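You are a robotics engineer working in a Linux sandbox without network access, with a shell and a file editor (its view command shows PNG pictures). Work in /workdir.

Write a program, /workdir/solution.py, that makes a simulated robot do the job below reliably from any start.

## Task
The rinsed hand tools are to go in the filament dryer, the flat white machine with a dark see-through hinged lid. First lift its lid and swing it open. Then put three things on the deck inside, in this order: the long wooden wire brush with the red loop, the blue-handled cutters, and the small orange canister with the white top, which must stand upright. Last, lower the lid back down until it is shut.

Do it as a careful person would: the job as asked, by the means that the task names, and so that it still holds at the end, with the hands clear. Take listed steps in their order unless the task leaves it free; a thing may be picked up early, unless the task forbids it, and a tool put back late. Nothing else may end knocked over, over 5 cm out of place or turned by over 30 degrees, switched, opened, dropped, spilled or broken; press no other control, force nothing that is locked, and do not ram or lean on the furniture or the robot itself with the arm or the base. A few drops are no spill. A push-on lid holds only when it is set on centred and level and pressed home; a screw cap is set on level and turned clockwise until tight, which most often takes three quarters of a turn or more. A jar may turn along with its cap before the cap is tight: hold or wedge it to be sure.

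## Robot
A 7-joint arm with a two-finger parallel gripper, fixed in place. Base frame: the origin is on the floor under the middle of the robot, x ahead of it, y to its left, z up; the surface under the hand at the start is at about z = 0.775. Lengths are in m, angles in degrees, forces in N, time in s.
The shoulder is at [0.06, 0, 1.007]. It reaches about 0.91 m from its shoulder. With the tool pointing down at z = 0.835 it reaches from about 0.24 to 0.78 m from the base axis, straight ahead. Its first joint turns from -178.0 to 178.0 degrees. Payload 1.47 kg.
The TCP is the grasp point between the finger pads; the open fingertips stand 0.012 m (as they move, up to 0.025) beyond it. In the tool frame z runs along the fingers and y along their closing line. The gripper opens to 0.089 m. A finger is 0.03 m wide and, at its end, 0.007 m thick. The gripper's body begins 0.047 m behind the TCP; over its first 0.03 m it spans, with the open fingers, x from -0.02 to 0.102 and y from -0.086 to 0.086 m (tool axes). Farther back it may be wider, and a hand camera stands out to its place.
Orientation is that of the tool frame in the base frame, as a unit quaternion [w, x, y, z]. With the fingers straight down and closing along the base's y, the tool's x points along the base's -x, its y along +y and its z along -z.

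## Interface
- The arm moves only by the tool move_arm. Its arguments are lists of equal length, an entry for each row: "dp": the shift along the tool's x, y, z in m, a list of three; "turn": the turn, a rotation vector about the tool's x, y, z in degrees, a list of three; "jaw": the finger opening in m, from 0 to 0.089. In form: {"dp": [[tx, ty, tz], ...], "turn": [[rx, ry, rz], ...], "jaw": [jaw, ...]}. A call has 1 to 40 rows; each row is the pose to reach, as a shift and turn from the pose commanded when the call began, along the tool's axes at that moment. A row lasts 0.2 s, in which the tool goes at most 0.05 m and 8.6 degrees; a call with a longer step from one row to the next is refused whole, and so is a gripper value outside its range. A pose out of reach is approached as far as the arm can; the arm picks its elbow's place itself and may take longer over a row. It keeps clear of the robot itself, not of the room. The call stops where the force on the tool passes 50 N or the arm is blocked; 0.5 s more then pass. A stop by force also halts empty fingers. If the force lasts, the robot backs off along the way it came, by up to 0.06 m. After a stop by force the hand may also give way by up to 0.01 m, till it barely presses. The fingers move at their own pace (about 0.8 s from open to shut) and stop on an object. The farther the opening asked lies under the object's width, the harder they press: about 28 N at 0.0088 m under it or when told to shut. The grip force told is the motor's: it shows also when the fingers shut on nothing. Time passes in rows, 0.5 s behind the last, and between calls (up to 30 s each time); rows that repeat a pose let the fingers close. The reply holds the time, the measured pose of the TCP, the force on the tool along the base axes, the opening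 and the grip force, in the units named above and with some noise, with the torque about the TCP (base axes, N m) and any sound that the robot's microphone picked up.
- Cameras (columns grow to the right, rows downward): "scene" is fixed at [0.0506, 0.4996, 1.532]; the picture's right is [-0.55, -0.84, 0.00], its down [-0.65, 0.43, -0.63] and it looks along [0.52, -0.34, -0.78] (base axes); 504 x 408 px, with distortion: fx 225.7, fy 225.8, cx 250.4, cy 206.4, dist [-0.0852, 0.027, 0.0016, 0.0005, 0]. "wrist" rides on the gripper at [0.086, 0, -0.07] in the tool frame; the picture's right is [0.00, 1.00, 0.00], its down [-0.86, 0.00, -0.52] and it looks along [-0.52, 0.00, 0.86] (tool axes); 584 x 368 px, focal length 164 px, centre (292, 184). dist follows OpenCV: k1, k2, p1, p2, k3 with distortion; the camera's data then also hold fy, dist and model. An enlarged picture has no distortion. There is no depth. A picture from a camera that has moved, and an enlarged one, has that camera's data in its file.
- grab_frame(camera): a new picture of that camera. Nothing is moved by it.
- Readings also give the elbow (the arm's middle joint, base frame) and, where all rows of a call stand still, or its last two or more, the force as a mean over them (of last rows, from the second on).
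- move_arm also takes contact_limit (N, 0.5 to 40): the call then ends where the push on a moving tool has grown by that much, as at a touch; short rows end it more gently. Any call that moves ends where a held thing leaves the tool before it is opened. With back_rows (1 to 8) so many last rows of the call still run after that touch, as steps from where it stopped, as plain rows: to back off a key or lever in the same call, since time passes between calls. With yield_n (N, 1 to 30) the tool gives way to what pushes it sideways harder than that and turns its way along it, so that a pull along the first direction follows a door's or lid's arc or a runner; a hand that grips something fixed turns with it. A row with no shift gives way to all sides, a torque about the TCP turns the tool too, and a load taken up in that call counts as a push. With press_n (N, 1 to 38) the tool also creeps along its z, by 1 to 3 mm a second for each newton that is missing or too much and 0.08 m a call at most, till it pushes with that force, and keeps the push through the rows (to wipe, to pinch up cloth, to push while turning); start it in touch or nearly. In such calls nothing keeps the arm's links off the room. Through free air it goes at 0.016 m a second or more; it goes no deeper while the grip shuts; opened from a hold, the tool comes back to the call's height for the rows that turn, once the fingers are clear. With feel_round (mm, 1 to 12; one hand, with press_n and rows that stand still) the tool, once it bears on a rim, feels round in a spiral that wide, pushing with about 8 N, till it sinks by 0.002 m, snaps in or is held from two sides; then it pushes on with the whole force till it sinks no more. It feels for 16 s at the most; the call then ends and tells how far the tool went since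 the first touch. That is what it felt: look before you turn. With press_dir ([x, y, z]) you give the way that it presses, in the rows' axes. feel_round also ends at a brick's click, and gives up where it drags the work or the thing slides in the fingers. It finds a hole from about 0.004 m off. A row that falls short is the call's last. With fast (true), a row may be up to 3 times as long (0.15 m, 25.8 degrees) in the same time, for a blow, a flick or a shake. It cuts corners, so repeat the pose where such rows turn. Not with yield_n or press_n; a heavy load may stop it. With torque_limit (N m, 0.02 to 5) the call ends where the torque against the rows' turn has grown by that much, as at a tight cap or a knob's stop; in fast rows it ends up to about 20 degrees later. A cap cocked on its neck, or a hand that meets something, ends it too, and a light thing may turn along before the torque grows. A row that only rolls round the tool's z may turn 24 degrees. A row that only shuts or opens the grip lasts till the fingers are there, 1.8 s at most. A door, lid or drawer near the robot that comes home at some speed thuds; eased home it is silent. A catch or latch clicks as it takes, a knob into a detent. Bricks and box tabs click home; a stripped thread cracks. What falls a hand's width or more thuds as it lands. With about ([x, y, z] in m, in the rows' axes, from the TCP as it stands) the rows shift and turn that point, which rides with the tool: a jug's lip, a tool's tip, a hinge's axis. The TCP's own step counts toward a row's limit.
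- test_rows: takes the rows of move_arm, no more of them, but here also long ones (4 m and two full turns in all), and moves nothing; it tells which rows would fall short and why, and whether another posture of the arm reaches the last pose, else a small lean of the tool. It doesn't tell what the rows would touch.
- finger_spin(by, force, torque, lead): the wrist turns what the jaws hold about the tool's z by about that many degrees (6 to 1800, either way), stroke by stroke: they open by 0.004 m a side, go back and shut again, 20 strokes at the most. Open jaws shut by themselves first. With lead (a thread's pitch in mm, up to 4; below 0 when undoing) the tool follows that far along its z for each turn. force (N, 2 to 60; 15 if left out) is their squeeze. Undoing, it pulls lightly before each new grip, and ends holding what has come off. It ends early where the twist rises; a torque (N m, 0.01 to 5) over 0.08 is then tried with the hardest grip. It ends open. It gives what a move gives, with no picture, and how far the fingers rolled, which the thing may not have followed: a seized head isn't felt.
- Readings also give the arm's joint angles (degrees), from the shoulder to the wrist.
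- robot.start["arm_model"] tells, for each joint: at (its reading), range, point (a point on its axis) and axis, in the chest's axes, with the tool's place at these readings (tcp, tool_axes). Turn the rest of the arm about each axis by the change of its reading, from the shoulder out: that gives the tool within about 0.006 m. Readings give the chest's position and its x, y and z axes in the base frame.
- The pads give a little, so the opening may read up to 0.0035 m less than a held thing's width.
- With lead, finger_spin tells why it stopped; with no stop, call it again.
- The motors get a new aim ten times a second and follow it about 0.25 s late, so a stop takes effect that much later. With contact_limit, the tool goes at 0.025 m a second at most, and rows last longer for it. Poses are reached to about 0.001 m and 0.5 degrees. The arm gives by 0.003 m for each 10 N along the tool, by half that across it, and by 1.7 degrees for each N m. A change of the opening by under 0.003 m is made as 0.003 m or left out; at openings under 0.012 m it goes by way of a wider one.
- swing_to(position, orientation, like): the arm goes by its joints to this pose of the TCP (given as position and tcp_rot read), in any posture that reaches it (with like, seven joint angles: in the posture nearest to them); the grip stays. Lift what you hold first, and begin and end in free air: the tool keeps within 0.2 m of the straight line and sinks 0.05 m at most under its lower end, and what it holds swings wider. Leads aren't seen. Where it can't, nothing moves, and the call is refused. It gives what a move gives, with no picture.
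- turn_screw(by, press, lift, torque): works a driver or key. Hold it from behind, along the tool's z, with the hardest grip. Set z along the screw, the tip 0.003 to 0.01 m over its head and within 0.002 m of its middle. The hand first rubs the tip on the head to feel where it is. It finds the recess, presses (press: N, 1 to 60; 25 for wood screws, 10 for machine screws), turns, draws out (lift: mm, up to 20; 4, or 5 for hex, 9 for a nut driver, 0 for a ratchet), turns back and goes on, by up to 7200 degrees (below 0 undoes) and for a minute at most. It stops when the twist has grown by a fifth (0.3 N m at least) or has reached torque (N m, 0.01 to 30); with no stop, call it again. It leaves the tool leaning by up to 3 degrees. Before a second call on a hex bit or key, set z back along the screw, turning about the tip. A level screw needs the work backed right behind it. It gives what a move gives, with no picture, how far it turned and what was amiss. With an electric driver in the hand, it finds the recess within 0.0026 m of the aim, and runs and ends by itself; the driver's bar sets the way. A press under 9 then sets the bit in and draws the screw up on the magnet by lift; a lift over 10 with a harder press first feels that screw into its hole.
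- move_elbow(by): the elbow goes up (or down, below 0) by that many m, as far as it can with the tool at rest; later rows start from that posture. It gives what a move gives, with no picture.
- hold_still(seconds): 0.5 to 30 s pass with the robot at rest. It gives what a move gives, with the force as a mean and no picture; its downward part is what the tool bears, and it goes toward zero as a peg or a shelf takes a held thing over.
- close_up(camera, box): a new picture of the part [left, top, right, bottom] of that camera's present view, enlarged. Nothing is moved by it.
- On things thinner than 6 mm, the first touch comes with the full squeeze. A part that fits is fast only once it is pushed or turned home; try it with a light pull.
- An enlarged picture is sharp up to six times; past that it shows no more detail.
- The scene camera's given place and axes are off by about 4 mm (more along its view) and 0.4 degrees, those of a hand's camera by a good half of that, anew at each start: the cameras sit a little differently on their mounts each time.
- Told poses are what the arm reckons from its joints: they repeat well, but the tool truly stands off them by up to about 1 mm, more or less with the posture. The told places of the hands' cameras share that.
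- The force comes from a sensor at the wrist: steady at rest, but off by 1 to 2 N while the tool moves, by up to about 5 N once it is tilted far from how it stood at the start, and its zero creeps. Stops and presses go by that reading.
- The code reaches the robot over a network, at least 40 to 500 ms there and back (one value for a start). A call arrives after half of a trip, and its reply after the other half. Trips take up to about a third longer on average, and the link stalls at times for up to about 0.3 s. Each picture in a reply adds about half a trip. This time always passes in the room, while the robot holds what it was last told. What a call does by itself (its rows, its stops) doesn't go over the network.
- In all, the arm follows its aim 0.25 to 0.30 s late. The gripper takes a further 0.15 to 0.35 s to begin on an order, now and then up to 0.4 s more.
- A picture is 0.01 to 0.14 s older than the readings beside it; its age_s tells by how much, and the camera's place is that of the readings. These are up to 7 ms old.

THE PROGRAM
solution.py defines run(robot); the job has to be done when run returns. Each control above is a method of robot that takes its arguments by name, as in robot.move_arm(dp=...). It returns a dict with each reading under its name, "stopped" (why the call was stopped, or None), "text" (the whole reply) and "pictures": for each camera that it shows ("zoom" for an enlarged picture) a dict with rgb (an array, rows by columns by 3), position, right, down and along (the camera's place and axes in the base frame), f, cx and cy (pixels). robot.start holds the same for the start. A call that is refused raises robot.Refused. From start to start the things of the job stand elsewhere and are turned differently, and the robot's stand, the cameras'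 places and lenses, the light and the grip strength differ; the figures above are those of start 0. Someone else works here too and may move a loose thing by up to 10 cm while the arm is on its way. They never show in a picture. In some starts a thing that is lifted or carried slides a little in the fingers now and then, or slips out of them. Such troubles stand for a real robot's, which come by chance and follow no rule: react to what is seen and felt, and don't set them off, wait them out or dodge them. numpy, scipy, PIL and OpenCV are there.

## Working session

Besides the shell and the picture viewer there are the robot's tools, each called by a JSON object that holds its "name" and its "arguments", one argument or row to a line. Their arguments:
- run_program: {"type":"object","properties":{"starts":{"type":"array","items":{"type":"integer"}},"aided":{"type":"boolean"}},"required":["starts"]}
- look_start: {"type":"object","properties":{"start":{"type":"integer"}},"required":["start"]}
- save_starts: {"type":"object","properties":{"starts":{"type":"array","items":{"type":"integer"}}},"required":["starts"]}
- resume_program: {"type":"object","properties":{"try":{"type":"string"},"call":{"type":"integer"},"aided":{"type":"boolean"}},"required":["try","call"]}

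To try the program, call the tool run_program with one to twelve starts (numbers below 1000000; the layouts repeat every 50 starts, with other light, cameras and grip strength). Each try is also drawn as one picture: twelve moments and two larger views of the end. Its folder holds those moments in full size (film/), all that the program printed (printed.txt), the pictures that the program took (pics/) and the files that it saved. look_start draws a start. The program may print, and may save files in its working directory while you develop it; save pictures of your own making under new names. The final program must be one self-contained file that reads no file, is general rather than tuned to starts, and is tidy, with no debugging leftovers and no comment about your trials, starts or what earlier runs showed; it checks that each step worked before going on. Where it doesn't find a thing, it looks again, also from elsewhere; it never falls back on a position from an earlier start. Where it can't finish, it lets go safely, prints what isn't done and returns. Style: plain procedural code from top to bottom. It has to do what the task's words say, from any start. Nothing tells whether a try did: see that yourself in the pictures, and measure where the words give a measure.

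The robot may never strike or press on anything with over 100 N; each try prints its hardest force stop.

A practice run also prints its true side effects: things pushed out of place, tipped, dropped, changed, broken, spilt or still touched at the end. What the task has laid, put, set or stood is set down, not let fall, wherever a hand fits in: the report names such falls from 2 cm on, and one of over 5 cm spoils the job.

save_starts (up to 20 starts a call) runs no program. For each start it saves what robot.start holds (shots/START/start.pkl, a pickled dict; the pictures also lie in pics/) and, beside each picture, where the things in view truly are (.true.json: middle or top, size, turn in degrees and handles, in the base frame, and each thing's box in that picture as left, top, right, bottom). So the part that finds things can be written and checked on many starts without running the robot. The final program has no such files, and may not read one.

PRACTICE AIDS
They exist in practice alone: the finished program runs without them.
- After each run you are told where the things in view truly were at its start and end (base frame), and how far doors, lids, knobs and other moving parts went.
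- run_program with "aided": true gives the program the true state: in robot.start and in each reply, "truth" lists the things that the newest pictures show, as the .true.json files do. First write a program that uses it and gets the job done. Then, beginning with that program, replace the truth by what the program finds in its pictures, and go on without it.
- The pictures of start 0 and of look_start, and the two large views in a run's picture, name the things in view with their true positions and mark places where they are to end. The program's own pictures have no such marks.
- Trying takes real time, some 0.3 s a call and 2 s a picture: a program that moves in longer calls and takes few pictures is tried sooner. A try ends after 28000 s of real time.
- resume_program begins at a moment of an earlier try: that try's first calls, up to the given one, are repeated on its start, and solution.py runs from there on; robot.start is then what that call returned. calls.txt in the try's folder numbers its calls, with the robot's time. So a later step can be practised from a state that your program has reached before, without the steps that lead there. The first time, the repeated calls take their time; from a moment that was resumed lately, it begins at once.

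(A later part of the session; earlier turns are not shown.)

```bash
cd /workdir && sh lg.sh 023; ls runs | tail -12; wc -l src/*.py
```

```text
== runs/023_start132 Done: the three things are in the dryer and its lid is shut.
| H | can 7,0,20,0,0,0,-20 c5.7 w44 low1 | cut 3,180,-10,0,0,0,0 c5.4 w12 low0 | bru 2,0,20,-5,0,0,-60 c4.5 w25 drawn23 low0 | bru 0,0,30,-5,0,0,-40 c0.8 w16 low0 off1 wall29 | cut 3,180,-10,0,0,0,0 c1.8 w12 low-2 off1 wall20 | can 3,0,-20,0,0,0,0 c1.2 | can 13,180,-20,0,0,0,0 c1.2 w44 low-1 off1 wall25 | H lid1.0 lid0.5
== runs/023_start64 Done: the three things are in the dryer and its lid is shut.
| H | can 2,0,30,0,0,0,-40 c5.8 w44 low0 | bru 2,0,40,-10,0,0,-80 c5.3 w14 drawn14 low0 | bru 0,0,30,-10,0,0,-80 c1.7 w16 FAILED#86 z0.8933 left | bru 0,0,30,0,0,0,-60 c0.9 w23 FAILED#103 z0.8545 left | bru 0,0,50,0,0,0,-60 c2.7 w16 low4 off4 wall28 | cut 0,0,-20,0,0,0,-20 c1.6 w12 low0 off3 wall24 | can 9,0,-30,0,0,0,0 c2.1 w44 low-1 off4 wall46 | H lid1.0 lid-0.5
== runs/023_start67 Done: the three things are in the dryer and its lid is shut.
| H | cut 0,0,10,0,0,0,0 c5.5 w11 low0 | bru 2,0,20,-5,0,0,-60 c4.5 w26 drawn13 low7 | bru 0,0,20,-5,0,0,-60 c1.0 w16 low0 off2 wall30 | cut 0,0,10,0,0,0,0 c1.6 w11 low-2 off3 wall17 | can 0,0,-30,0,0,0,0 c1.1 w44 low0 off3 wall53 | H lid1.0 lid0.2
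== runs/023_start68 Done: the three things are in the dryer and its lid is shut.
| H | bru 2,180,0,10,0,15,-40 c5.3 w24 drawn22 low-1 | bru 2,0,20,-5,0,0,-60 c4.8 w27 NOTCARRIED#60 z0.8943 left | bru 0,0,20,0,0,0,-20 c0.4 w16 low1 off0 wall31 | cut 3,180,-10,0,0,0,0 c1.6 w12 low-2 off7 wall17 | can 14,180,40,0,0,0,0 c1.0 w44 low-1 off4 wall54 | H lid1.0 lid0.4
== runs/023_start80 Not done (the canister could not be brought to the deck): ca
| H | cut 0,0,10,0,0,0,-40 c5.9 w12 NOTCARRIED#46 z0.8834 left | bru 2,0,40,-5,12,0,-80 c5.0 | bru 2,180,-30,10,0,0,-60 c5.4 w25 drawn22 low2 | bru 0,0,30,-5,0,0,-60 c1.1 w16 FAILED#83 z0.8911 left | bru 0,0,20,-5,0,0,-40 c1.0 w16 FAILED#98 z0.8549 left | bru 0,0,20,-5,0,0,-40 c1.0 w16 FAILED#112 z0.8478 left | bru 0,0,20,0,0,0,-60 c0.9 w16 low0 off1 wall32 | cut 0,0,-20,0,0,0,-20 c2.3 w12 low-1 off2 wall24 | can 5,180,40,0,0,0,0 c1.4 w43 NOTCARRIED#178 z0.8913 left | can 0,0,-20,0,0,0,0 c1.2 w41 FAILED#190 z0.8782 left | can 4,0,-30,0,0,0,0 c8.9 w44 FAILED#204 z0.8889 left | can 4,0,-30,0,0,0,0 c8.9 w44 NOTCARRIED#218 z0.8885 low3 | can 4,0,-30,0,0,0,0 c8.9 w44 NOTCARRIED#251 z0.8883 low7 | can 4,0,-30,0,0,0,0 c8.9 w44 FAILED#284 z0.8892 left | can 4,0,-30,0,0,0,0 c8.9 w44 FAILED#308 z0.8708 left | can 4,0,-30,0,0,0,0 c8.9 w44 NOTCARRIED#332 z0.889 low3 | can 4,0,-30,0,0,0,0 c8.9 w44 NOTCARRIED#365 z0.8887 low3 | can 4,0,-30,0,0,0,0 c8.9 w44 NOTCARRIED#398 z0.8885 low3 | can 4,0,-30,0,0,0,0 c8.9 w44 NOTCARRIED#431 z0.8888 low3 | can 4,0,-30,0,0,0,0 c8.9 w44 NOTCARRIED#464 z0.8888 low3 | can 4,0,-30,0,0,0,0 c8.9 w44 NOTCARRIED#507 z0.8884 low3 | can 4,0,-30,0,0,0,0 c8.9 w44 NOTCARRIED#540 z0.8882 low3 | can 4,0,-30,0,0,0,0 c8.9 w44 NOTCARRIED#573 z0.8886 low3 | can 4,0,-30,0,0,0,0 c8.9 w44 NOTCARRIED#606 z0.8884 low3
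== runs/023_start81 Done: the three things are in the dryer and its lid is shut.
| H | can 14,180,20,0,0,0,0 c5.5 w44 low0 | bru 2,0,30,-10,0,0,-60 c5.1 w14 drawn14 low4 | bru 0,0,40,-5,0,0,-80 c1.3 w16 low0 off2 wall26 | cut 3,0,0,0,0,0,0 c2.1 w12 low-2 off2 wall19 | can 10,180,40,0,0,0,0 c1.2 w44 low0 off2 wall41 | H lid1.0 lid-0.1
== runs/023_start82 Done: the three things are in the dryer and its lid is shut.
| H | can 0,0,20,0,0,0,-40 c5.9 w44 low2 | cut 3,0,0,0,0,0,0 c5.7 w12 low0 | bru 2,0,30,0,0,0,-60 c4.4 w25 drawn23 low1 | bru 0,0,30,0,0,0,-60 c0.8 w16 low1 off1 wall29 | cut 3,0,10,0,0,0,0 c1.8 w12 low-3 off0 wall17 | can 6,0,-20,0,0,0,0 c0.9 | can 7,0,-20,0,0,0,0 c1.0 w44 low-2 off3 wall24 | H lid1.0 lid-1.2
== runs/023_start85 Done: the three things are in the dryer and its lid is shut.
| H | can 7,180,-10,0,0,0,-20 c6.1 w44 low12 | bru 2,0,30,-5,0,0,-80 c4.9 w26 drawn25 low0 | bru 0,0,30,0,0,0,-80 c1.0 w16 low-1 off1 wall29 | cut 3,0,-20,-5,0,0,0 c1.9 w11 low0 off3 wall20 | can 1,0,-20,0,0,0,0 c0.5 w44 low-2 off3 wall40 | H lid1.0 lid0.3
022_start105
022_start119
022_start128
022_start82
023_start132
023_start64
023_start67
023_start68
023_start80
023_start81
023_start82
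023_start85
  108 src/a2_looks.py
  157 src/a_kin.py
  321 src/b_move.py
  230 src/c_find.py
   42 src/c_truth.py
  528 src/d_job.py
   49 src/dbg.py
   44 src/head.py
  114 src/v_match.py
 1593 total
```

```bash
cd /workdir && cut -c1-220 runs/023_start80/log.txt | head -220
```

```text
guesses [(([ 0.3839, -0.4819,  0.83  ]), (0.4798763)), (([ 0.2726, -0.4083,  0.83  ]), (0.44941485)), (([ 0.3282, -0.4593,  0.83  ]), (0.42704102))]
   swing off [ 9. -0. -9.  0.  0. -0. -0.] at [-48.   1.   0.  95. -10.  74.  44.]
shot 1 view_shut_dryer #4
shut dryer [(0.8757707), (0.53434527)]
   dryer err [ 0.0018 -0.0002  0.    ] yaw -44.66 lid -0.0
obstacle 0.1 [ 0.354  -0.2718 -0.052 ] 1.0
obstacle 0.1 [ 0.2476  0.5664 -0.052 ] 0.96
obstacle 0.1 [ 0.452   0.5597 -0.052 ] 0.9
obstacle 0.1 [ 0.0448  0.5538 -0.052 ] 0.85
obstacle 0.04 [ 0.015   0.4045 -0.052 ] 0.77
obstacle 0.1 [ 0.0538 -0.3179 -0.052 ] 0.95
obstacle 0.1 [ 0.4497  0.5663 -0.052 ] 0.92
shot 2 view_shut_dryer #7
shut dryer [(0.7776498), (0.51240724)]
   dryer err [-0.0007  0.0007  0.    ] yaw -44.90 lid -0.0
   dryer err [ 0.0005 -0.0005  0.    ] yaw -44.78 lid -0.0
obstacle 0.1 [ 0.0559 -0.3202 -0.052 ] 0.98
camera [0.0014 0.0005 0.0002]
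shot 3 overview #10
obstacle 0.1 [ 0.0393  0.5527 -0.052 ] 0.84
obstacle 0.04 [ 0.0139  0.4    -0.052 ] 0.85
   brush 0.79 rest 0 at [ 0.3404  0.4837 -0.044 ] yaw 42 | true [ 0.3368  0.4829 -0.044 ] tilt 5 ERR 4mm -3deg
   cutters 0.99 rest 0 at [ 0.341   0.3154 -0.047 ] yaw 1 | true [ 0.3418  0.3147 -0.047 ] tilt 0 ERR 1mm -1deg
   canister 0.96 rest 0 at [ 0.1777  0.2722 -0.026 ] yaw 0 | true [ 0.1788  0.2728 -0.026 ] tilt 0 ERR 1mm 0deg
shot 4 overview #12
obstacle 0.1 [ 0.2528  0.7722 -0.052 ] 0.99
obstacle 0.1 [ 0.0463  0.7567 -0.052 ] 0.99
obstacle 0.1 [ 0.447   0.5653 -0.052 ] 0.99
obstacle 0.1 [ 0.2419  0.5681 -0.052 ] 0.97
obstacle 0.1 [ 0.4536  0.7645 -0.052 ] 0.93
obstacle 0.1 [ 0.245   0.9715 -0.052 ] 0.92
   brush 0.77 rest 0 at [ 0.3367  0.4824 -0.044 ] yaw 44 | true [ 0.3368  0.4829 -0.044 ] tilt 5 ERR 1mm -1deg
   cutters 0.69 rest 0 at [ 0.3388  0.3151 -0.047 ] yaw 1 | true [ 0.3418  0.3147 -0.047 ] tilt 0 ERR 3mm -1deg
   canister none | true [ 0.1788  0.2728 -0.026 ] tilt 0
handle way (([  1., -10.,   0.,   0.]), (0.0), (1.6310275621834585))
  27.7 #17 handle gripped | p [0.4465, -0.5705, 0.8948] F [-0.1, 0.2, 0.9] w 0.0115 q [-51, 49, -2, 58, -8, 72, -96] lid -0.0 [0.243, -0.37, 0.827] 
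  31.4 #18 lid 15.0 give [ 0. -0.  0.] | p [0.4286, -0.5527, 0.9671] F [0.9, -2.3, -1.1] w 0.0112 q [-51, 40, -2, 61, -8, 77, -97] lid 14.9 [0.243, -0.37, 0.827] 
  35.2 #19 lid 30.0 give [ 0.     -0.0003  0.0001] | p [0.3987, -0.5228, 1.0302] F [2.8, 0.7, -0.3] w 0.0115 q [-52, 30, -3, 68, -8, 82, -98] lid 29.7 [0.243, -0.37, 0.827] 
  38.9 #20 lid 45.0 give [ 0.0004 -0.0001  0.0002] | p [0.358, -0.4822, 1.0809] F [3.1, 0.2, 0.7] w 0.0112 q [-52, 17, -3, 78, -9, 84, -99] lid 44.7 [0.243, -0.37, 0.827] 
  42.6 #21 lid 60.0 give [0.0007 0.0001 0.0004] | p [0.3095, -0.4336, 1.1136] F [3.2, 0.4, 1.5] w 0.0115 q [-52, 3, -4, 90, -10, 85, -100] lid 59.7 [0.243, -0.37, 0.827] 
  46.4 #22 lid 75.0 give [0.001  0.0003 0.0006] | p [0.2566, -0.3807, 1.1268] F [2.8, 1.5, 0.9] w 0.0112 q [-52, -11, -5, 103, -10, 86, -101] lid 74.8 [0.243, -0.37, 0.827] 
  49.3 #23 lid 86.0 give [0.0013 0.0006 0.0007] | p [0.2169, -0.3423, 1.1282] F [0.3, -2.3, 6.7] w 0.0115 q [-56, -21, -3, 113, -11, 86, -103] lid 86.7 [0.245, -0.371, 0.831] 
  51.4 #24 lid 88.0 give [0.0011 0.0005 0.0016] | p [0.2089, -0.3351, 1.1274] F [0.0, -1.2, 6.7] w 0.0115 q [-56, -23, -3, 114, -11, 86, -103] lid 89.1 [0.245, -0.371, 0.832] 
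  57.0 #27 handle left | p [0.217, -0.3267, 1.1828] F [-0.2, 0.3, -0.1] w 0.0887 q [-54, -21, -2, 103, -11, 96, -103] lid 89.2 [0.245, -0.371, 0.833] 
shot 5 look_at_deck #32
deck 0.9225988
   dryer err [-0.0012 -0.0014  0.    ] yaw -44.78 lid 89.2
   brush none | true [ 0.3364  0.4831 -0.044 ] tilt 5
   cutters none | true [ 0.3414  0.3149 -0.047 ] tilt 0
   canister none | true [ 0.1784  0.273  -0.026 ] tilt 0
pick cutters [  0.   0.  10.   0.   0.   0. -40.] [ -8.7119  56.0578 -40.      59.6891  37.2694  65.1353 -20.8653] 0.038 5.868188220094018
shot 6 approach #36
   cutters 1.00 rest 0 at [ 0.3398  0.3152 -0.047 ] yaw 2 | true [ 0.3414  0.3149 -0.047 ] tilt 0 ERR 2mm -0deg
  83.9 #39 down [0. 0. 0.] | p [0.6897, -0.3556, 0.8024] F [-0.2, 0.2, 0.1] w 0.0376 q [-9, 61, -37, 63, 39, 57, -23] lid 89.2 [0.245, -0.371, 0.833] 
  85.1 #40 gripped | p [0.6897, -0.3556, 0.8032] F [0.1, 0.3, 1.1] w 0.0121 q [-9, 61, -37, 63, 39, 57, -23] lid 89.2 [0.245, -0.371, 0.833] 
  87.6 #41 lifted | p [0.6893, -0.3558, 0.8874] F [-0.1, 0.0, -1.2] w 0.0121 q [-10, 55, -38, 59, 36, 66, -20] lid 89.2 [0.245, -0.371, 0.833] 
place 5.946154203750621 [ 11.7436  14.2819 -40.     126.7916  -0.7148  39.2876  73.9047] [-0.0544  0.2175 -0.05  ]
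level -77.0 0.06 0.025 0.6 0.5 0.0 0.0
   via [ 0.6522 -0.3631  0.8916] [ -6.  48. -39.  71.  30.  60.   0.] 91.1
   via [ 0.6167 -0.3667  0.894 ] [ -4.  42. -39.  81.  25.  57.  11.] 92.2
   via [ 0.5842 -0.3645  0.8937] [ -3.  37. -39.  90.  21.  53.  20.] 93.3
   via [ 0.5555 -0.3549  0.89  ] [ -1.  31. -40.  98.  17.  50.  30.] 94.3
   via [ 0.531  -0.3372  0.8824] [  2.  26. -40. 106.  12.  47.  40.] 95.6
  95.6 #46 not carried | p [0.5333, -0.3399, 0.8834] F [-0.4, 0.1, -0.3] w 0.0 q [1, 27, -39, 105, 12, 47, 39] lid 89.2 [0.245, -0.371, 0.833] the held thing left the tool; the commanded pose is now the measured o thud
   swing off [ 19.  -0. -19.   0.  -1.  -0.   1.] at [-30.  -2.   0. 107.  -8.  62.  33.]
shot 7 overview #52
   brush 0.90 rest 0 at [ 0.3416  0.487  -0.044 ] yaw 41 | true [ 0.3364  0.4831 -0.044 ] tilt 5 ERR 7mm -4deg
   cutters 1.00 rest 0 at [ 0.1914  0.2103 -0.047 ] yaw -48 | true [ 0.1912  0.2083 -0.047 ] tilt 0 ERR 2mm -0deg
   canister 0.98 rest 0 at [ 0.225   0.3405 -0.026 ] yaw 0 | true [ 0.2246  0.3385 -0.026 ] tilt 0 ERR 2mm 0deg
   swing off [-0. -2.  6.  0. -6. -2. -1.] at [-13.  81. -80.  41. 117.  89. -95.]
pick brush [  2.   0.  40.  -5.  12.   0. -80.] [-12.7364  80.7398 -80.      40.6313 116.627   88.7134 -95.3007] 0.046 5.048927067128211
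shot 8 approach #58
   brush 0.91 rest 0 at [ 0.3363  0.4829 -0.044 ] yaw 45 | true [ 0.3364  0.4831 -0.044 ] tilt 5 ERR 0mm 0deg
pick brush [  2. 180. -30.  10.   0.   0. -60.] [-11.8725  72.2343 -60.      41.0022  86.8435  78.1366  81.0828] 0.046 5.374387222685984
shot 9 approach #60
   brush 0.88 rest 0 at [ 0.3396  0.4873 -0.044 ] yaw 42 | true [ 0.3364  0.4831 -0.044 ] tilt 5 ERR 5mm -3deg
 132.3 #63 down [0. 0. 0.] | p [0.7773, -0.306, 0.808] F [-0.8, 0.0, 0.2] w 0.0461 q [-9, 75, -54, 47, 86, 69, 78] lid 89.2 [0.245, -0.371, 0.833] 
 134.6 #64 gripped | p [0.7774, -0.3058, 0.8084] F [-0.7, 0.6, 0.0] w 0.0256 q [-9, 75, -54, 47, 85, 69, 78] lid 89.2 [0.245, -0.371, 0.833] 
 141.5 #65 drawn | p [0.6958, -0.3796, 0.8158] F [-0.3, 0.2, -0.4] w 0.0229 q [-11, 68, -54, 62, 86, 73, 65] lid 89.2 [0.245, -0.371, 0.833] 
 141.5 #65 pick over | p [0.6958, -0.3796, 0.8158] F [-0.3, 0.2, -0.4] w 0.0229 q [-11, 68, -54, 62, 86, 73, 65] lid 89.2 [0.245, -0.371, 0.833] 
 143.0 #66 lowered 0.0020 | p [0.6956, -0.3795, 0.8103] F [-0.2, 0.2, -0.3] w 0.0223 q [-12, 69, -54, 62, 86, 72, 65] lid 89.2 [0.245, -0.371, 0.833] stopped in row 4: the force on the tool changed by as much as was aske
shot 10 overview #73
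   brush 0.95 rest 0 at [ 0.3416  0.3682 -0.044 ] yaw 30 | true [ 0.3417  0.3681 -0.046 ] tilt 0 ERR 0mm -0deg
   cutters 0.98 rest 0 at [ 0.1911  0.2103 -0.047 ] yaw -48 | true [ 0.1912  0.2083 -0.047 ] tilt 0 ERR 2mm -0deg
   canister 0.94 rest 0 at [ 0.2234  0.3394 -0.026 ] yaw 0 | true [ 0.2246  0.3385 -0.026 ] tilt 0 ERR 1mm 0deg
   swing off [-1. -2.  4.  0. -4. -2. -0.] at [ -9.  68. -60.  52.  85.  75. -90.]
pick brush [  0.   0.  30.  -5.   0.   0. -60.] [ -9.2011  68.2259 -60.      52.3625  84.5487  74.9603 -90.178 ] 0.046 1.1054560264038833
shot 11 approach #78
   brush 0.99 rest 0 at [ 0.3415  0.3671 -0.044 ] yaw 29 | true [ 0.3417  0.3681 -0.046 ] tilt 0 ERR 1mm -1deg
 168.5 #81 down [0. 0. 0.] | p [0.7416, -0.3499, 0.806] F [-0.2, -0.1, -1.1] w 0.0461 q [-10, 71, -51, 55, 83, 66, -94] lid 89.2 [0.245, -0.371, 0.833] 
 170.6 #82 gripped | p [0.7416, -0.3497, 0.8064] F [-0.4, -0.5, -0.7] w 0.0167 q [-10, 71, -51, 55, 83, 66, -94] lid 89.2 [0.245, -0.371, 0.833] 
 172.9 #83 pick failed | p [0.7422, -0.3497, 0.8911] F [0.0, 0.6, -0.5] w 0.0 q [-10, 66, -56, 53, 80, 73, -89] lid 89.2 [0.245, -0.371, 0.833] stopped in row 9: the held thing left the tool; the commanded pose is  thud
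shot 12 overview #90
obstacle 0.1 [ 0.242   0.5709 -0.052 ] 1.0
   brush 0.90 rest 0 at [ 0.3293  0.3606 -0.044 ] yaw 24 | true [ 0.3298  0.3608 -0.046 ] tilt 0 ERR 1mm -0deg
   cutters 0.97 rest 0 at [ 0.1899  0.2094 -0.047 ] yaw -48 | true [ 0.1912  0.2083 -0.047 ] tilt 0 ERR 2mm -0deg
   canister 0.91 rest 0 at [ 0.2228  0.3388 -0.026 ] yaw 0 | true [ 0.2246  0.3385 -0.026 ] tilt 0 ERR 2mm 0deg
pick brush [  0.   0.  20.  -5.   0.   0. -40.] [-12.0821  60.1515 -40.      53.3316  53.3792  65.2121 -74.9457] 0.046 1.0252767207863227
shot 13 approach #93
   brush 0.98 rest 0 at [ 0.3292  0.3589 -0.044 ] yaw 23 | true [ 0.3298  0.3608 -0.046 ] tilt 0 ERR 2mm -1deg
 198.7 #96 down [0. 0. 0.] | p [0.7324, -0.3446, 0.8061] F [-0.2, -0.2, -0.8] w 0.0461 q [-13, 64, -34, 58, 53, 56, -77] lid 89.2 [0.245, -0.371, 0.833] 
 200.1 #97 gripped | p [0.732, -0.3449, 0.806] F [-0.3, 0.4, -0.1] w 0.0167 q [-13, 64, -34, 58, 53, 56, -77] lid 89.2 [0.245, -0.371, 0.833] 
 201.9 #98 pick failed | p [0.7319, -0.3452, 0.8549] F [-0.2, 0.1, -0.8] w 0.0 q [-13, 60, -35, 56, 50, 60, -75] lid 89.2 [0.245, -0.371, 0.833] stopped in row 6: the held thing left the tool; the commanded pose is 
shot 14 overview #104
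obstacle 0.1 [ 0.036   0.5541 -0.052 ] 0.98
   brush 0.90 rest 0 at [ 0.329   0.3559 -0.044 ] yaw 19 | true [ 0.33    0.3569 -0.046 ] tilt 0 ERR 1mm 0deg
   cutters 0.96 rest 0 at [ 0.19    0.2093 -0.047 ] yaw -49 | true [ 0.1912  0.2083 -0.047 ] tilt 0 ERR 2mm -1deg
   canister 0.93 rest 0 at [ 0.2225  0.3385 -0.026 ] yaw 0 | true [ 0.2246  0.3385 -0.026 ] tilt 0 ERR 2mm 0deg
pick brush [  0.   0.  20.  -5.   0.   0. -40.] [-10.8371  58.732  -40.      56.5041  52.3869  62.5809 -71.0294] 0.046 0.9924322582116727
shot 15 approach #107
   brush 0.98 rest 0 at [ 0.329   0.3548 -0.044 ] yaw 18 | true [ 0.33    0.3569 -0.046 ] tilt 0 ERR 2mm -1deg
 224.7 #110 down [0. 0. 0.] | p [0.729, -0.3481, 0.8054] F [-0.5, 0.1, -0.6] w 0.0461 q [-12, 62, -34, 60, 52, 53, -73] lid 89.2 [0.245, -0.371, 0.833] 
 226.4 #111 gripped | p [0.7291, -0.3477, 0.8063] F [-0.1, 0.5, -0.4] w 0.0167 q [-12, 62, -34, 60, 52, 53, -73] lid 89.2 [0.245, -0.371, 0.833] 
 227.9 #112 pick failed | p [0.7288, -0.3486, 0.8478] F [0.0, 0.3, -0.7] w 0.0 q [-12, 59, -35, 60, 50, 57, -71] lid 89.2 [0.245, -0.371, 0.833] stopped in row 5: the held thing left the tool; the commanded pose is 
shot 16 overview #118
   brush 0.81 rest 0 at [ 0.3275  0.3531 -0.044 ] yaw 15 | true [ 0.3287  0.3543 -0.046 ] tilt 0 ERR 2mm -0deg
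   cutters 0.95 rest 0 at [ 0.1905  0.2087 -0.047 ] yaw -49 | true [ 0.1912  0.2083 -0.047 ] tilt 0 ERR 1mm -1deg
   canister 0.95 rest 0 at [ 0.223   0.3385 -0.026 ] yaw 0 | true [ 0.2246  0.3385 -0.026 ] tilt 0 ERR 2mm 0deg
   swing off [-1. -2.  5.  0. -4. -2.  0.] at [ -9.  68. -60.  49.  73.  76. -68.]
pick brush [  0.   0.  20.   0.   0.   0. -60.] [ -8.7333  68.2078 -60.      48.8232  72.5211  75.8069 -67.7901] 0.046 0.9484770007746399
shot 17 approach #122
   brush 0.99 rest 0 at [ 0.3272  0.3531 -0.044 ] yaw 14 | true [ 0.3287  0.3543 -0.046 ] tilt 0 ERR 2mm -1deg
 251.9 #125 down [0. 0. 0.] | p [0.7284, -0.3499, 0.8037] F [-0.2, 0.3, -0.3] w 0.0461 q [-9, 71, -52, 53, 70, 66, -70] lid 89.2 [0.245, -0.371, 0.833] 
 253.4 #126 gripped | p [0.7287, -0.3502, 0.8048] F [0.0, -0.3, 1.1] w 0.0164 q [-9, 71, -52, 53, 70, 66, -70] lid 89.2 [0.245, -0.371, 0.833] 
 255.9 #127 lifted | p [0.7287, -0.3502, 0.8888] F [-0.4, 0.0, -0.7] w 0.0164 q [-10, 66, -55, 48, 67, 75, -66] lid 89.2 [0.245, -0.371, 0.833] 
place 1.0362920221525398 [-51.9148  27.1052   0.      91.3833 -16.2592  74.7115 134.0054] [0.01  0.01  0.008]
level -194.0 -0.06 0.0 0.6 0.5 0.0 0.0
   via [ 0.6924 -0.3759  0.8958] [ -6.  54. -46.  66.  47.  58. -34.] 259.2
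   via [ 0.6746 -0.3415  0.89  ] [ -1.  42. -36.  84.  27.  42.  -1.] 260.7
   via [ 0.6211 -0.337   0.8912] [ -5.  33. -28.  95.   1.  41.  43.] 262.4
   via [ 0.5694 -0.3387  0.8924] [-10.  27. -21.  99. -12.  47.  72.] 263.9
   via [ 0.5201 -0.3485  0.8936] [-17.  24. -16. 102. -17.  54.  92.] 265.2
   via [ 0.4734 -0.367   0.8949] [-24.  22. -12. 102. -18.  60. 107.] 266.3
   via [ 0.429  -0.3936  0.8961] [-33.  22.  -7. 101. -18.  65. 117.] 267.4
   via [ 0.3865 -0.4265  0.8973] [-43.  24.  -4.  97. -17.  70. 126.] 268.5
   via [ 0.345  -0.4627  0.8986] [-52.  27.   0.  91. -16.  75. 134.] 269.5
shot 18 glance_at_deck #137
 273.6 #138 lowered -0.0002 | p [0.3456, -0.4631, 0.8584] F [0.1, 0.3, -0.2] w 0.0164 q [-49, 30, -4, 94, -15, 69, 134] lid 86.4 [0.244, -0.371, 0.832] stopped in row 16: the force on the tool changed by as much as was a
shot 19 look_at_deck #143
deck 0.8660871
   dryer err [ 0.0005 -0.0002  0.    ] yaw -44.78 lid 86.4
   brush 0.97 rest 0 at [0.1382 0.008  0.011 ] yaw -180 | true [0.1389 0.0075 0.007 ] tilt 1 ERR 1mm -1deg
   cutters 0.98 rest 0 at [ 0.1918  0.2101 -0.047 ] yaw -48 | true [ 0.1902  0.2078 -0.047 ] tilt 0 ERR 3mm -0deg
   canister none | true [ 0.2236  0.338  -0.026 ] tilt 0
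   placed brush (([-0.0007, -0.0015,  0.    ]), 'wall', ([0.0322]))
pick cutters [  0.   0. -20.   0.   0.   0. -20.] [-27.0152  44.7139 -20.      67.6715  23.7281  88.0366  25.1645] 0.038 2.264875461641781
shot 20 approach #146
   cutters 1.00 rest 0 at [ 0.1901  0.2088 -0.047 ] yaw -49 | true [ 0.1902  0.2078 -0.047 ] tilt 0 ERR 1mm -1deg
 295.5 #149 down [0. 0. 0.] | p [0.5432, -0.3364, 0.8036] F [0.1, 0.1, 1.3] w 0.0376 q [-27, 49, -18, 73, 25, 79, 23] lid 86.4 [0.244, -0.371, 0.832] 
 297.0 #150 gripped | p [0.5432, -0.3363, 0.8044] F [0.7, 0.0, 2.3] w 0.0121 q [-27, 49, -18, 73, 25, 79, 23] lid 86.4 [0.244, -0.371, 0.832] 
 299.5 #151 lifted | p [0.5427, -0.3371, 0.8888] F [-0.1, -0.4, -0.2] w 0.0121 q [-28, 44, -19, 68, 23, 89, 26] lid 86.4 [0.244, -0.371, 0.832] 
place 1.9568011599675816 [-24.3805  38.4579 -40.      84.0989   5.8415  73.8221 -66.3763] [ 0.06  -0.02   0.005]
level 79.0 0.0 0.025 1.0 1.0 0.0 0.0
   via [ 0.5189 -0.3569  0.8994] [-28.  44. -22.  65.  21.  93.  15.] 302.3
   via [ 0.4945 -0.3772  0.9087] [-29.  44. -24.  64.  18.  95.   3.] 303.4
   via [ 0.4701 -0.3975  0.9154] [-28.  44. -27.  64.  16.  96.  -9.] 304.5
   via [ 0.4457 -0.4178  0.9185] [-28.  43. -29.  66.  13.  94. -20.] 305.6
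   via [ 0.4212 -0.4381  0.9178] [-27.  42. -32.  69.  11.  91. -32.] 306.7
   via [ 0.3968 -0.4583  0.9136] [-26.  41. -35.  74.   9.  87. -44.] 307.8
   via [ 0.3724 -0.4786  0.9067] [-25.  40. -37.  79.   7.  81. -55.] 309.0
   via [ 0.348  -0.4989  0.8984] [-24.  38. -40.  84.   6.  74. -66.] 310.1
shot 21 glance_at_deck #160
   brush 0.88 rest 0 at [0.1376 0.0078 0.011 ] yaw 179 | true [0.1389 0.0075 0.007 ] tilt 1 ERR 1mm -2deg
 315.0 #161 lowered -0.0009 | p [0.3481, -0.4992, 0.8575] F [-0.3, 0.4, 0.6] w 0.0121 q [-26, 41, -38, 87, 6, 69, -65] lid 85.6 [0.244, -0.371, 0.831] stopped in row 16: the force on the tool changed by as much as was as
shot 22 look_at_deck #167
deck 0.8543468
   dryer err [-0.0009 -0.0011  0.    ] yaw -44.78 lid 85.6
   brush 0.98 rest 0 at [0.1385 0.0079 0.011 ] yaw -180 | true [0.1396 0.0091 0.007 ] tilt 1 ERR 2mm -1deg
   cutters 0.99 rest 0 at [ 0.1885 -0.0187  0.008 ] yaw 30 | true [ 0.1914 -0.0165  0.005 ] tilt 1 ERR 4mm 1deg
   canister none | true [ 0.225   0.3389 -0.026 ] tilt 0
   placed cutters (([-0.0029,  0.0004,  0.    ]), 'wall', ([0.0243]))
pick canister [  5. 180.  40.   0.   0.   0.   0.] [-13.3948  50.1106   0.      63.1506 -38.437   82.3139 117.3325] 0.08 1.414329580061808
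shot 23 approach #170
   canister 1.00 rest 0 at [ 0.2253  0.3399 -0.026 ] yaw 0 | true [ 0.225   0.3389 -0.026 ] tilt 0 ERR 1mm 0deg
 340.1 #173 down [0. 0. 0.] | p [0.6418, -0.2885, 0.8041] F [0.1, 0.5, -0.3] w 0.0799 q [-13, 56, -2, 64, -38, 76, 121] lid 85.6 [0.244, -0.371, 0.831] 
 342.1 #174 gripped | p [0.6418, -0.2884, 0.8045] F [0.2, 0.7, 0.2] w 0.0436 q [-13, 56, -2, 64, -38, 76, 121] lid 85.6 [0.244, -0.371, 0.831] 
 344.7 #175 lifted | p [0.6421, -0.2882, 0.8892] F [-0.4, 0.5, -0.5] w 0.0436 q [-12, 50, -2, 62, -37, 83, 116] lid 85.6 [0.244, -0.371, 0.831] 
place 0.9275178057765017 [-44.8637  38.2818   0.      76.4729 -19.1435 100.6229 152.4139] [-0.03   0.05   0.026]
level -75.0 0.0 0.0 1.0 0.5 0.0 0.0
   via [ 0.6052 -0.3034  0.8902] [-15.  48.  -2.  64. -35.  87. 121.] 347.2
   via [ 0.5686 -0.3181  0.8914] [-18.  46.  -1.  67. -33.  90. 127.] 348.2
   via [ 0.5319 -0.3328  0.8927] [-22.  44.  -1.  69. -31.  92. 132.] 349.0
 349.0 #178 not carried | p [0.5686, -0.3167, 0.8913] F [-0.2, 0.1, 0.9] w 0.0128 q [-17, 46, -2, 67, -32, 89, 126] lid 85.6 [0.244, -0.371, 0.831] the held thing left the tool; the commanded pose is now the measured o
shot 24 overview #183
   brush none | true [0.1396 0.0091 0.007 ] tilt 1
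   cutters none | true [ 0.1914 -0.0165  0.005 ] tilt 1
   canister 0.89 rest 1 at [ 0.1972  0.3064 -0.03  ] yaw 41 | true [ 0.1944  0.3072 -0.03  ] tilt 88 ERR 3mm 41deg
pick canister [  0.   0. -20.   0.   0.   0.   0.] [-21.8501  40.3819   0.      74.1612 -18.3373  75.5906 -56.769 ] 0.08 1.2357401040036895
shot 25 approach #185
   canister 0.70 rest 1 at [ 0.1931  0.3042 -0.03  ] yaw 41 | true [ 0.1944  0.3072 -0.03  ] tilt 88 ERR 3mm 41deg
 371.9 #188 down [0. 0. 0.] | p [0.5957, -0.29, 0.8031] F [0.0, 0.2, 0.2] w 0.0796 q [-22, 45, 0, 80, -19, 66, -54] lid 85.6 [0.244, -0.371, 0.831] 
 374.1 #189 gripped | p [0.5958, -0.2901, 0.8036] F [-0.1, 0.3, 0.2] w 0.0416 q [-22, 44, 0, 80, -19, 66, -54] lid 85.6 [0.244, -0.371, 0.831] 
 376.2 #190 pick failed | p [0.5956, -0.2895, 0.8782] F [-0.4, 0.2, 0.4] w 0.0295 q [-22, 39, 0, 77, -18, 74, -57] lid 85.6 [0.244, -0.371, 0.831] stopped in row 8: the held thing left the tool; the commanded pose is 
shot 26 overview #196
   brush 0.68 rest 0 at [0.139  0.0085 0.011 ] yaw -179 | true [0.1396 0.0091 0.007 ] tilt 1 ERR 1mm 0deg
   cutters 0.97 rest 0 at [ 0.1893 -0.0173  0.008 ] yaw 29 | true [ 0.1914 -0.0165  0.005 ] tilt 1 ERR 2mm 0deg
   canister 0.71 rest 2 at [ 0.1938  0.2962 -0.026 ] yaw 0 | true [ 0.1944  0.2959 -0.026 ] tilt 180 ERR 1mm 0deg
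pick canister [  4.   0. -30.   0.   0.   0.   0.] [-18.9977  40.9676   0.      75.1474 -28.0594  78.1274 -57.6236] 0.08 8.939261265852803
shot 27 approach #199
   canister 0.59 rest 2 at [ 0.1951  0.2948 -0.026 ] yaw 0 | true [ 0.1944  0.2959 -0.026 ] tilt 180 ERR 1mm 0deg
 399.0 #202 down [0. 0. 0.] | p [0.5908, -0.2974, 0.803] F [-0.1, 0.3, 0.5] w 0.0796 q [-19, 47, -1, 78, -28, 70, -54] lid 85.6 [0.244, -0.371, 0.831] 
 401.3 #203 gripped | p [0.5904, -0.2968, 0.8038] F [0.0, 0.2, 0.5] w 0.0448 q [-19, 46, -1, 78, -28, 70, -54] lid 85.6 [0.244, -0.371, 0.831] 
 403.8 #204 pick failed | p [0.5914, -0.2968, 0.8889] F [0.1, 0.4, 0.1] w 0.0281 q [-18, 40, -1, 74, -27, 79, -59] lid 85.6 [0.244, -0.371, 0.831] stopped in row 9: the held thing left the tool; the commanded pose is 
shot 28 overview #210
   brush 0.65 rest 0 at [0.1393 0.0092 0.011 ] yaw -179 | true [0.1396 0.0091 0.007 ] tilt 1 ERR 0mm 0deg
   cutters 0.97 rest 0 at [ 0.1895 -0.0165  0.008 ] yaw 29 | true [ 0.1914 -0.0165  0.005 ] tilt 1 ERR 2mm 0deg
   canister 0.72 rest 2 at [ 0.1919  0.2955 -0.026 ] yaw 0 | true [ 0.1944  0.2959 -0.026 ] tilt 180 ERR 3mm 0deg
pick canister [  4.   0. -30.   0.   0.   0.   0.] [-18.9969  40.4946   0.      75.9265 -28.0898  77.8578 -57.4757] 0.08 8.940888154288599
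shot 29 approach #213
   canister 0.61 rest 2 at [ 0.1942  0.2946 -0.026 ] yaw 0 | true [ 0.1944  0.2959 -0.026 ] tilt 180 ERR 1mm 0deg
 426.6 #216 down [0. 0. 0.] | p [0.5901, -0.2967, 0.8035] F [-0.3, 0.2, 0.4] w 0.0799 q [-19, 46, -1, 78, -29, 70, -54] lid 85.6 [0.244, -0.371, 0.831] 
 428.8 #217 gripped | p [0.5901, -0.2966, 0.8038] F [-0.2, 0.4, 0.3] w 0.0448 q [-19, 46, -1, 78, -29, 70, -54] lid 85.6 [0.244, -0.371, 0.831] 
 431.3 #218 lifted | p [0.5902, -0.2965, 0.8885] F [0.1, 0.7, -0.6] w 0.0448 q [-18, 40, -1, 75, -27, 79, -58] lid 85.6 [0.244, -0.371, 0.831] 
place inf [ -6.141   26.5632 -40.     134.6311 122.8265  69.2184 159.1752] [ 0.0099  0.2813 -0.033 ]
 431.3 #218 not carried | p [0.5902, -0.2965, 0.8885] F [0.1, 0.7, -0.6] w 0.0448 q [-18, 40, -1, 75, -27, 79, -58] lid 85.6 [0.244, -0.371, 0.831] 
level 0.0 0.0 0.0 1.0 0.5 0.0 0.0
   via [ 0.59   -0.2963  0.8878] [-18.  40.  -1.  75. -27.  79. -58.] 434.3
   via [ 0.59   -0.2963  0.8878] [-18.  40.  -1.  75. -27.  79. -58.] 435.2
   via [ 0.59   -0.2963  0.8878] [-18.  40.  -1.  75. -27.  79. -58.] 436.1
   via [ 0.59   -0.2963  0.8878] [-18.  40.  -1.  75. -27.  79. -58.] 437.0
```

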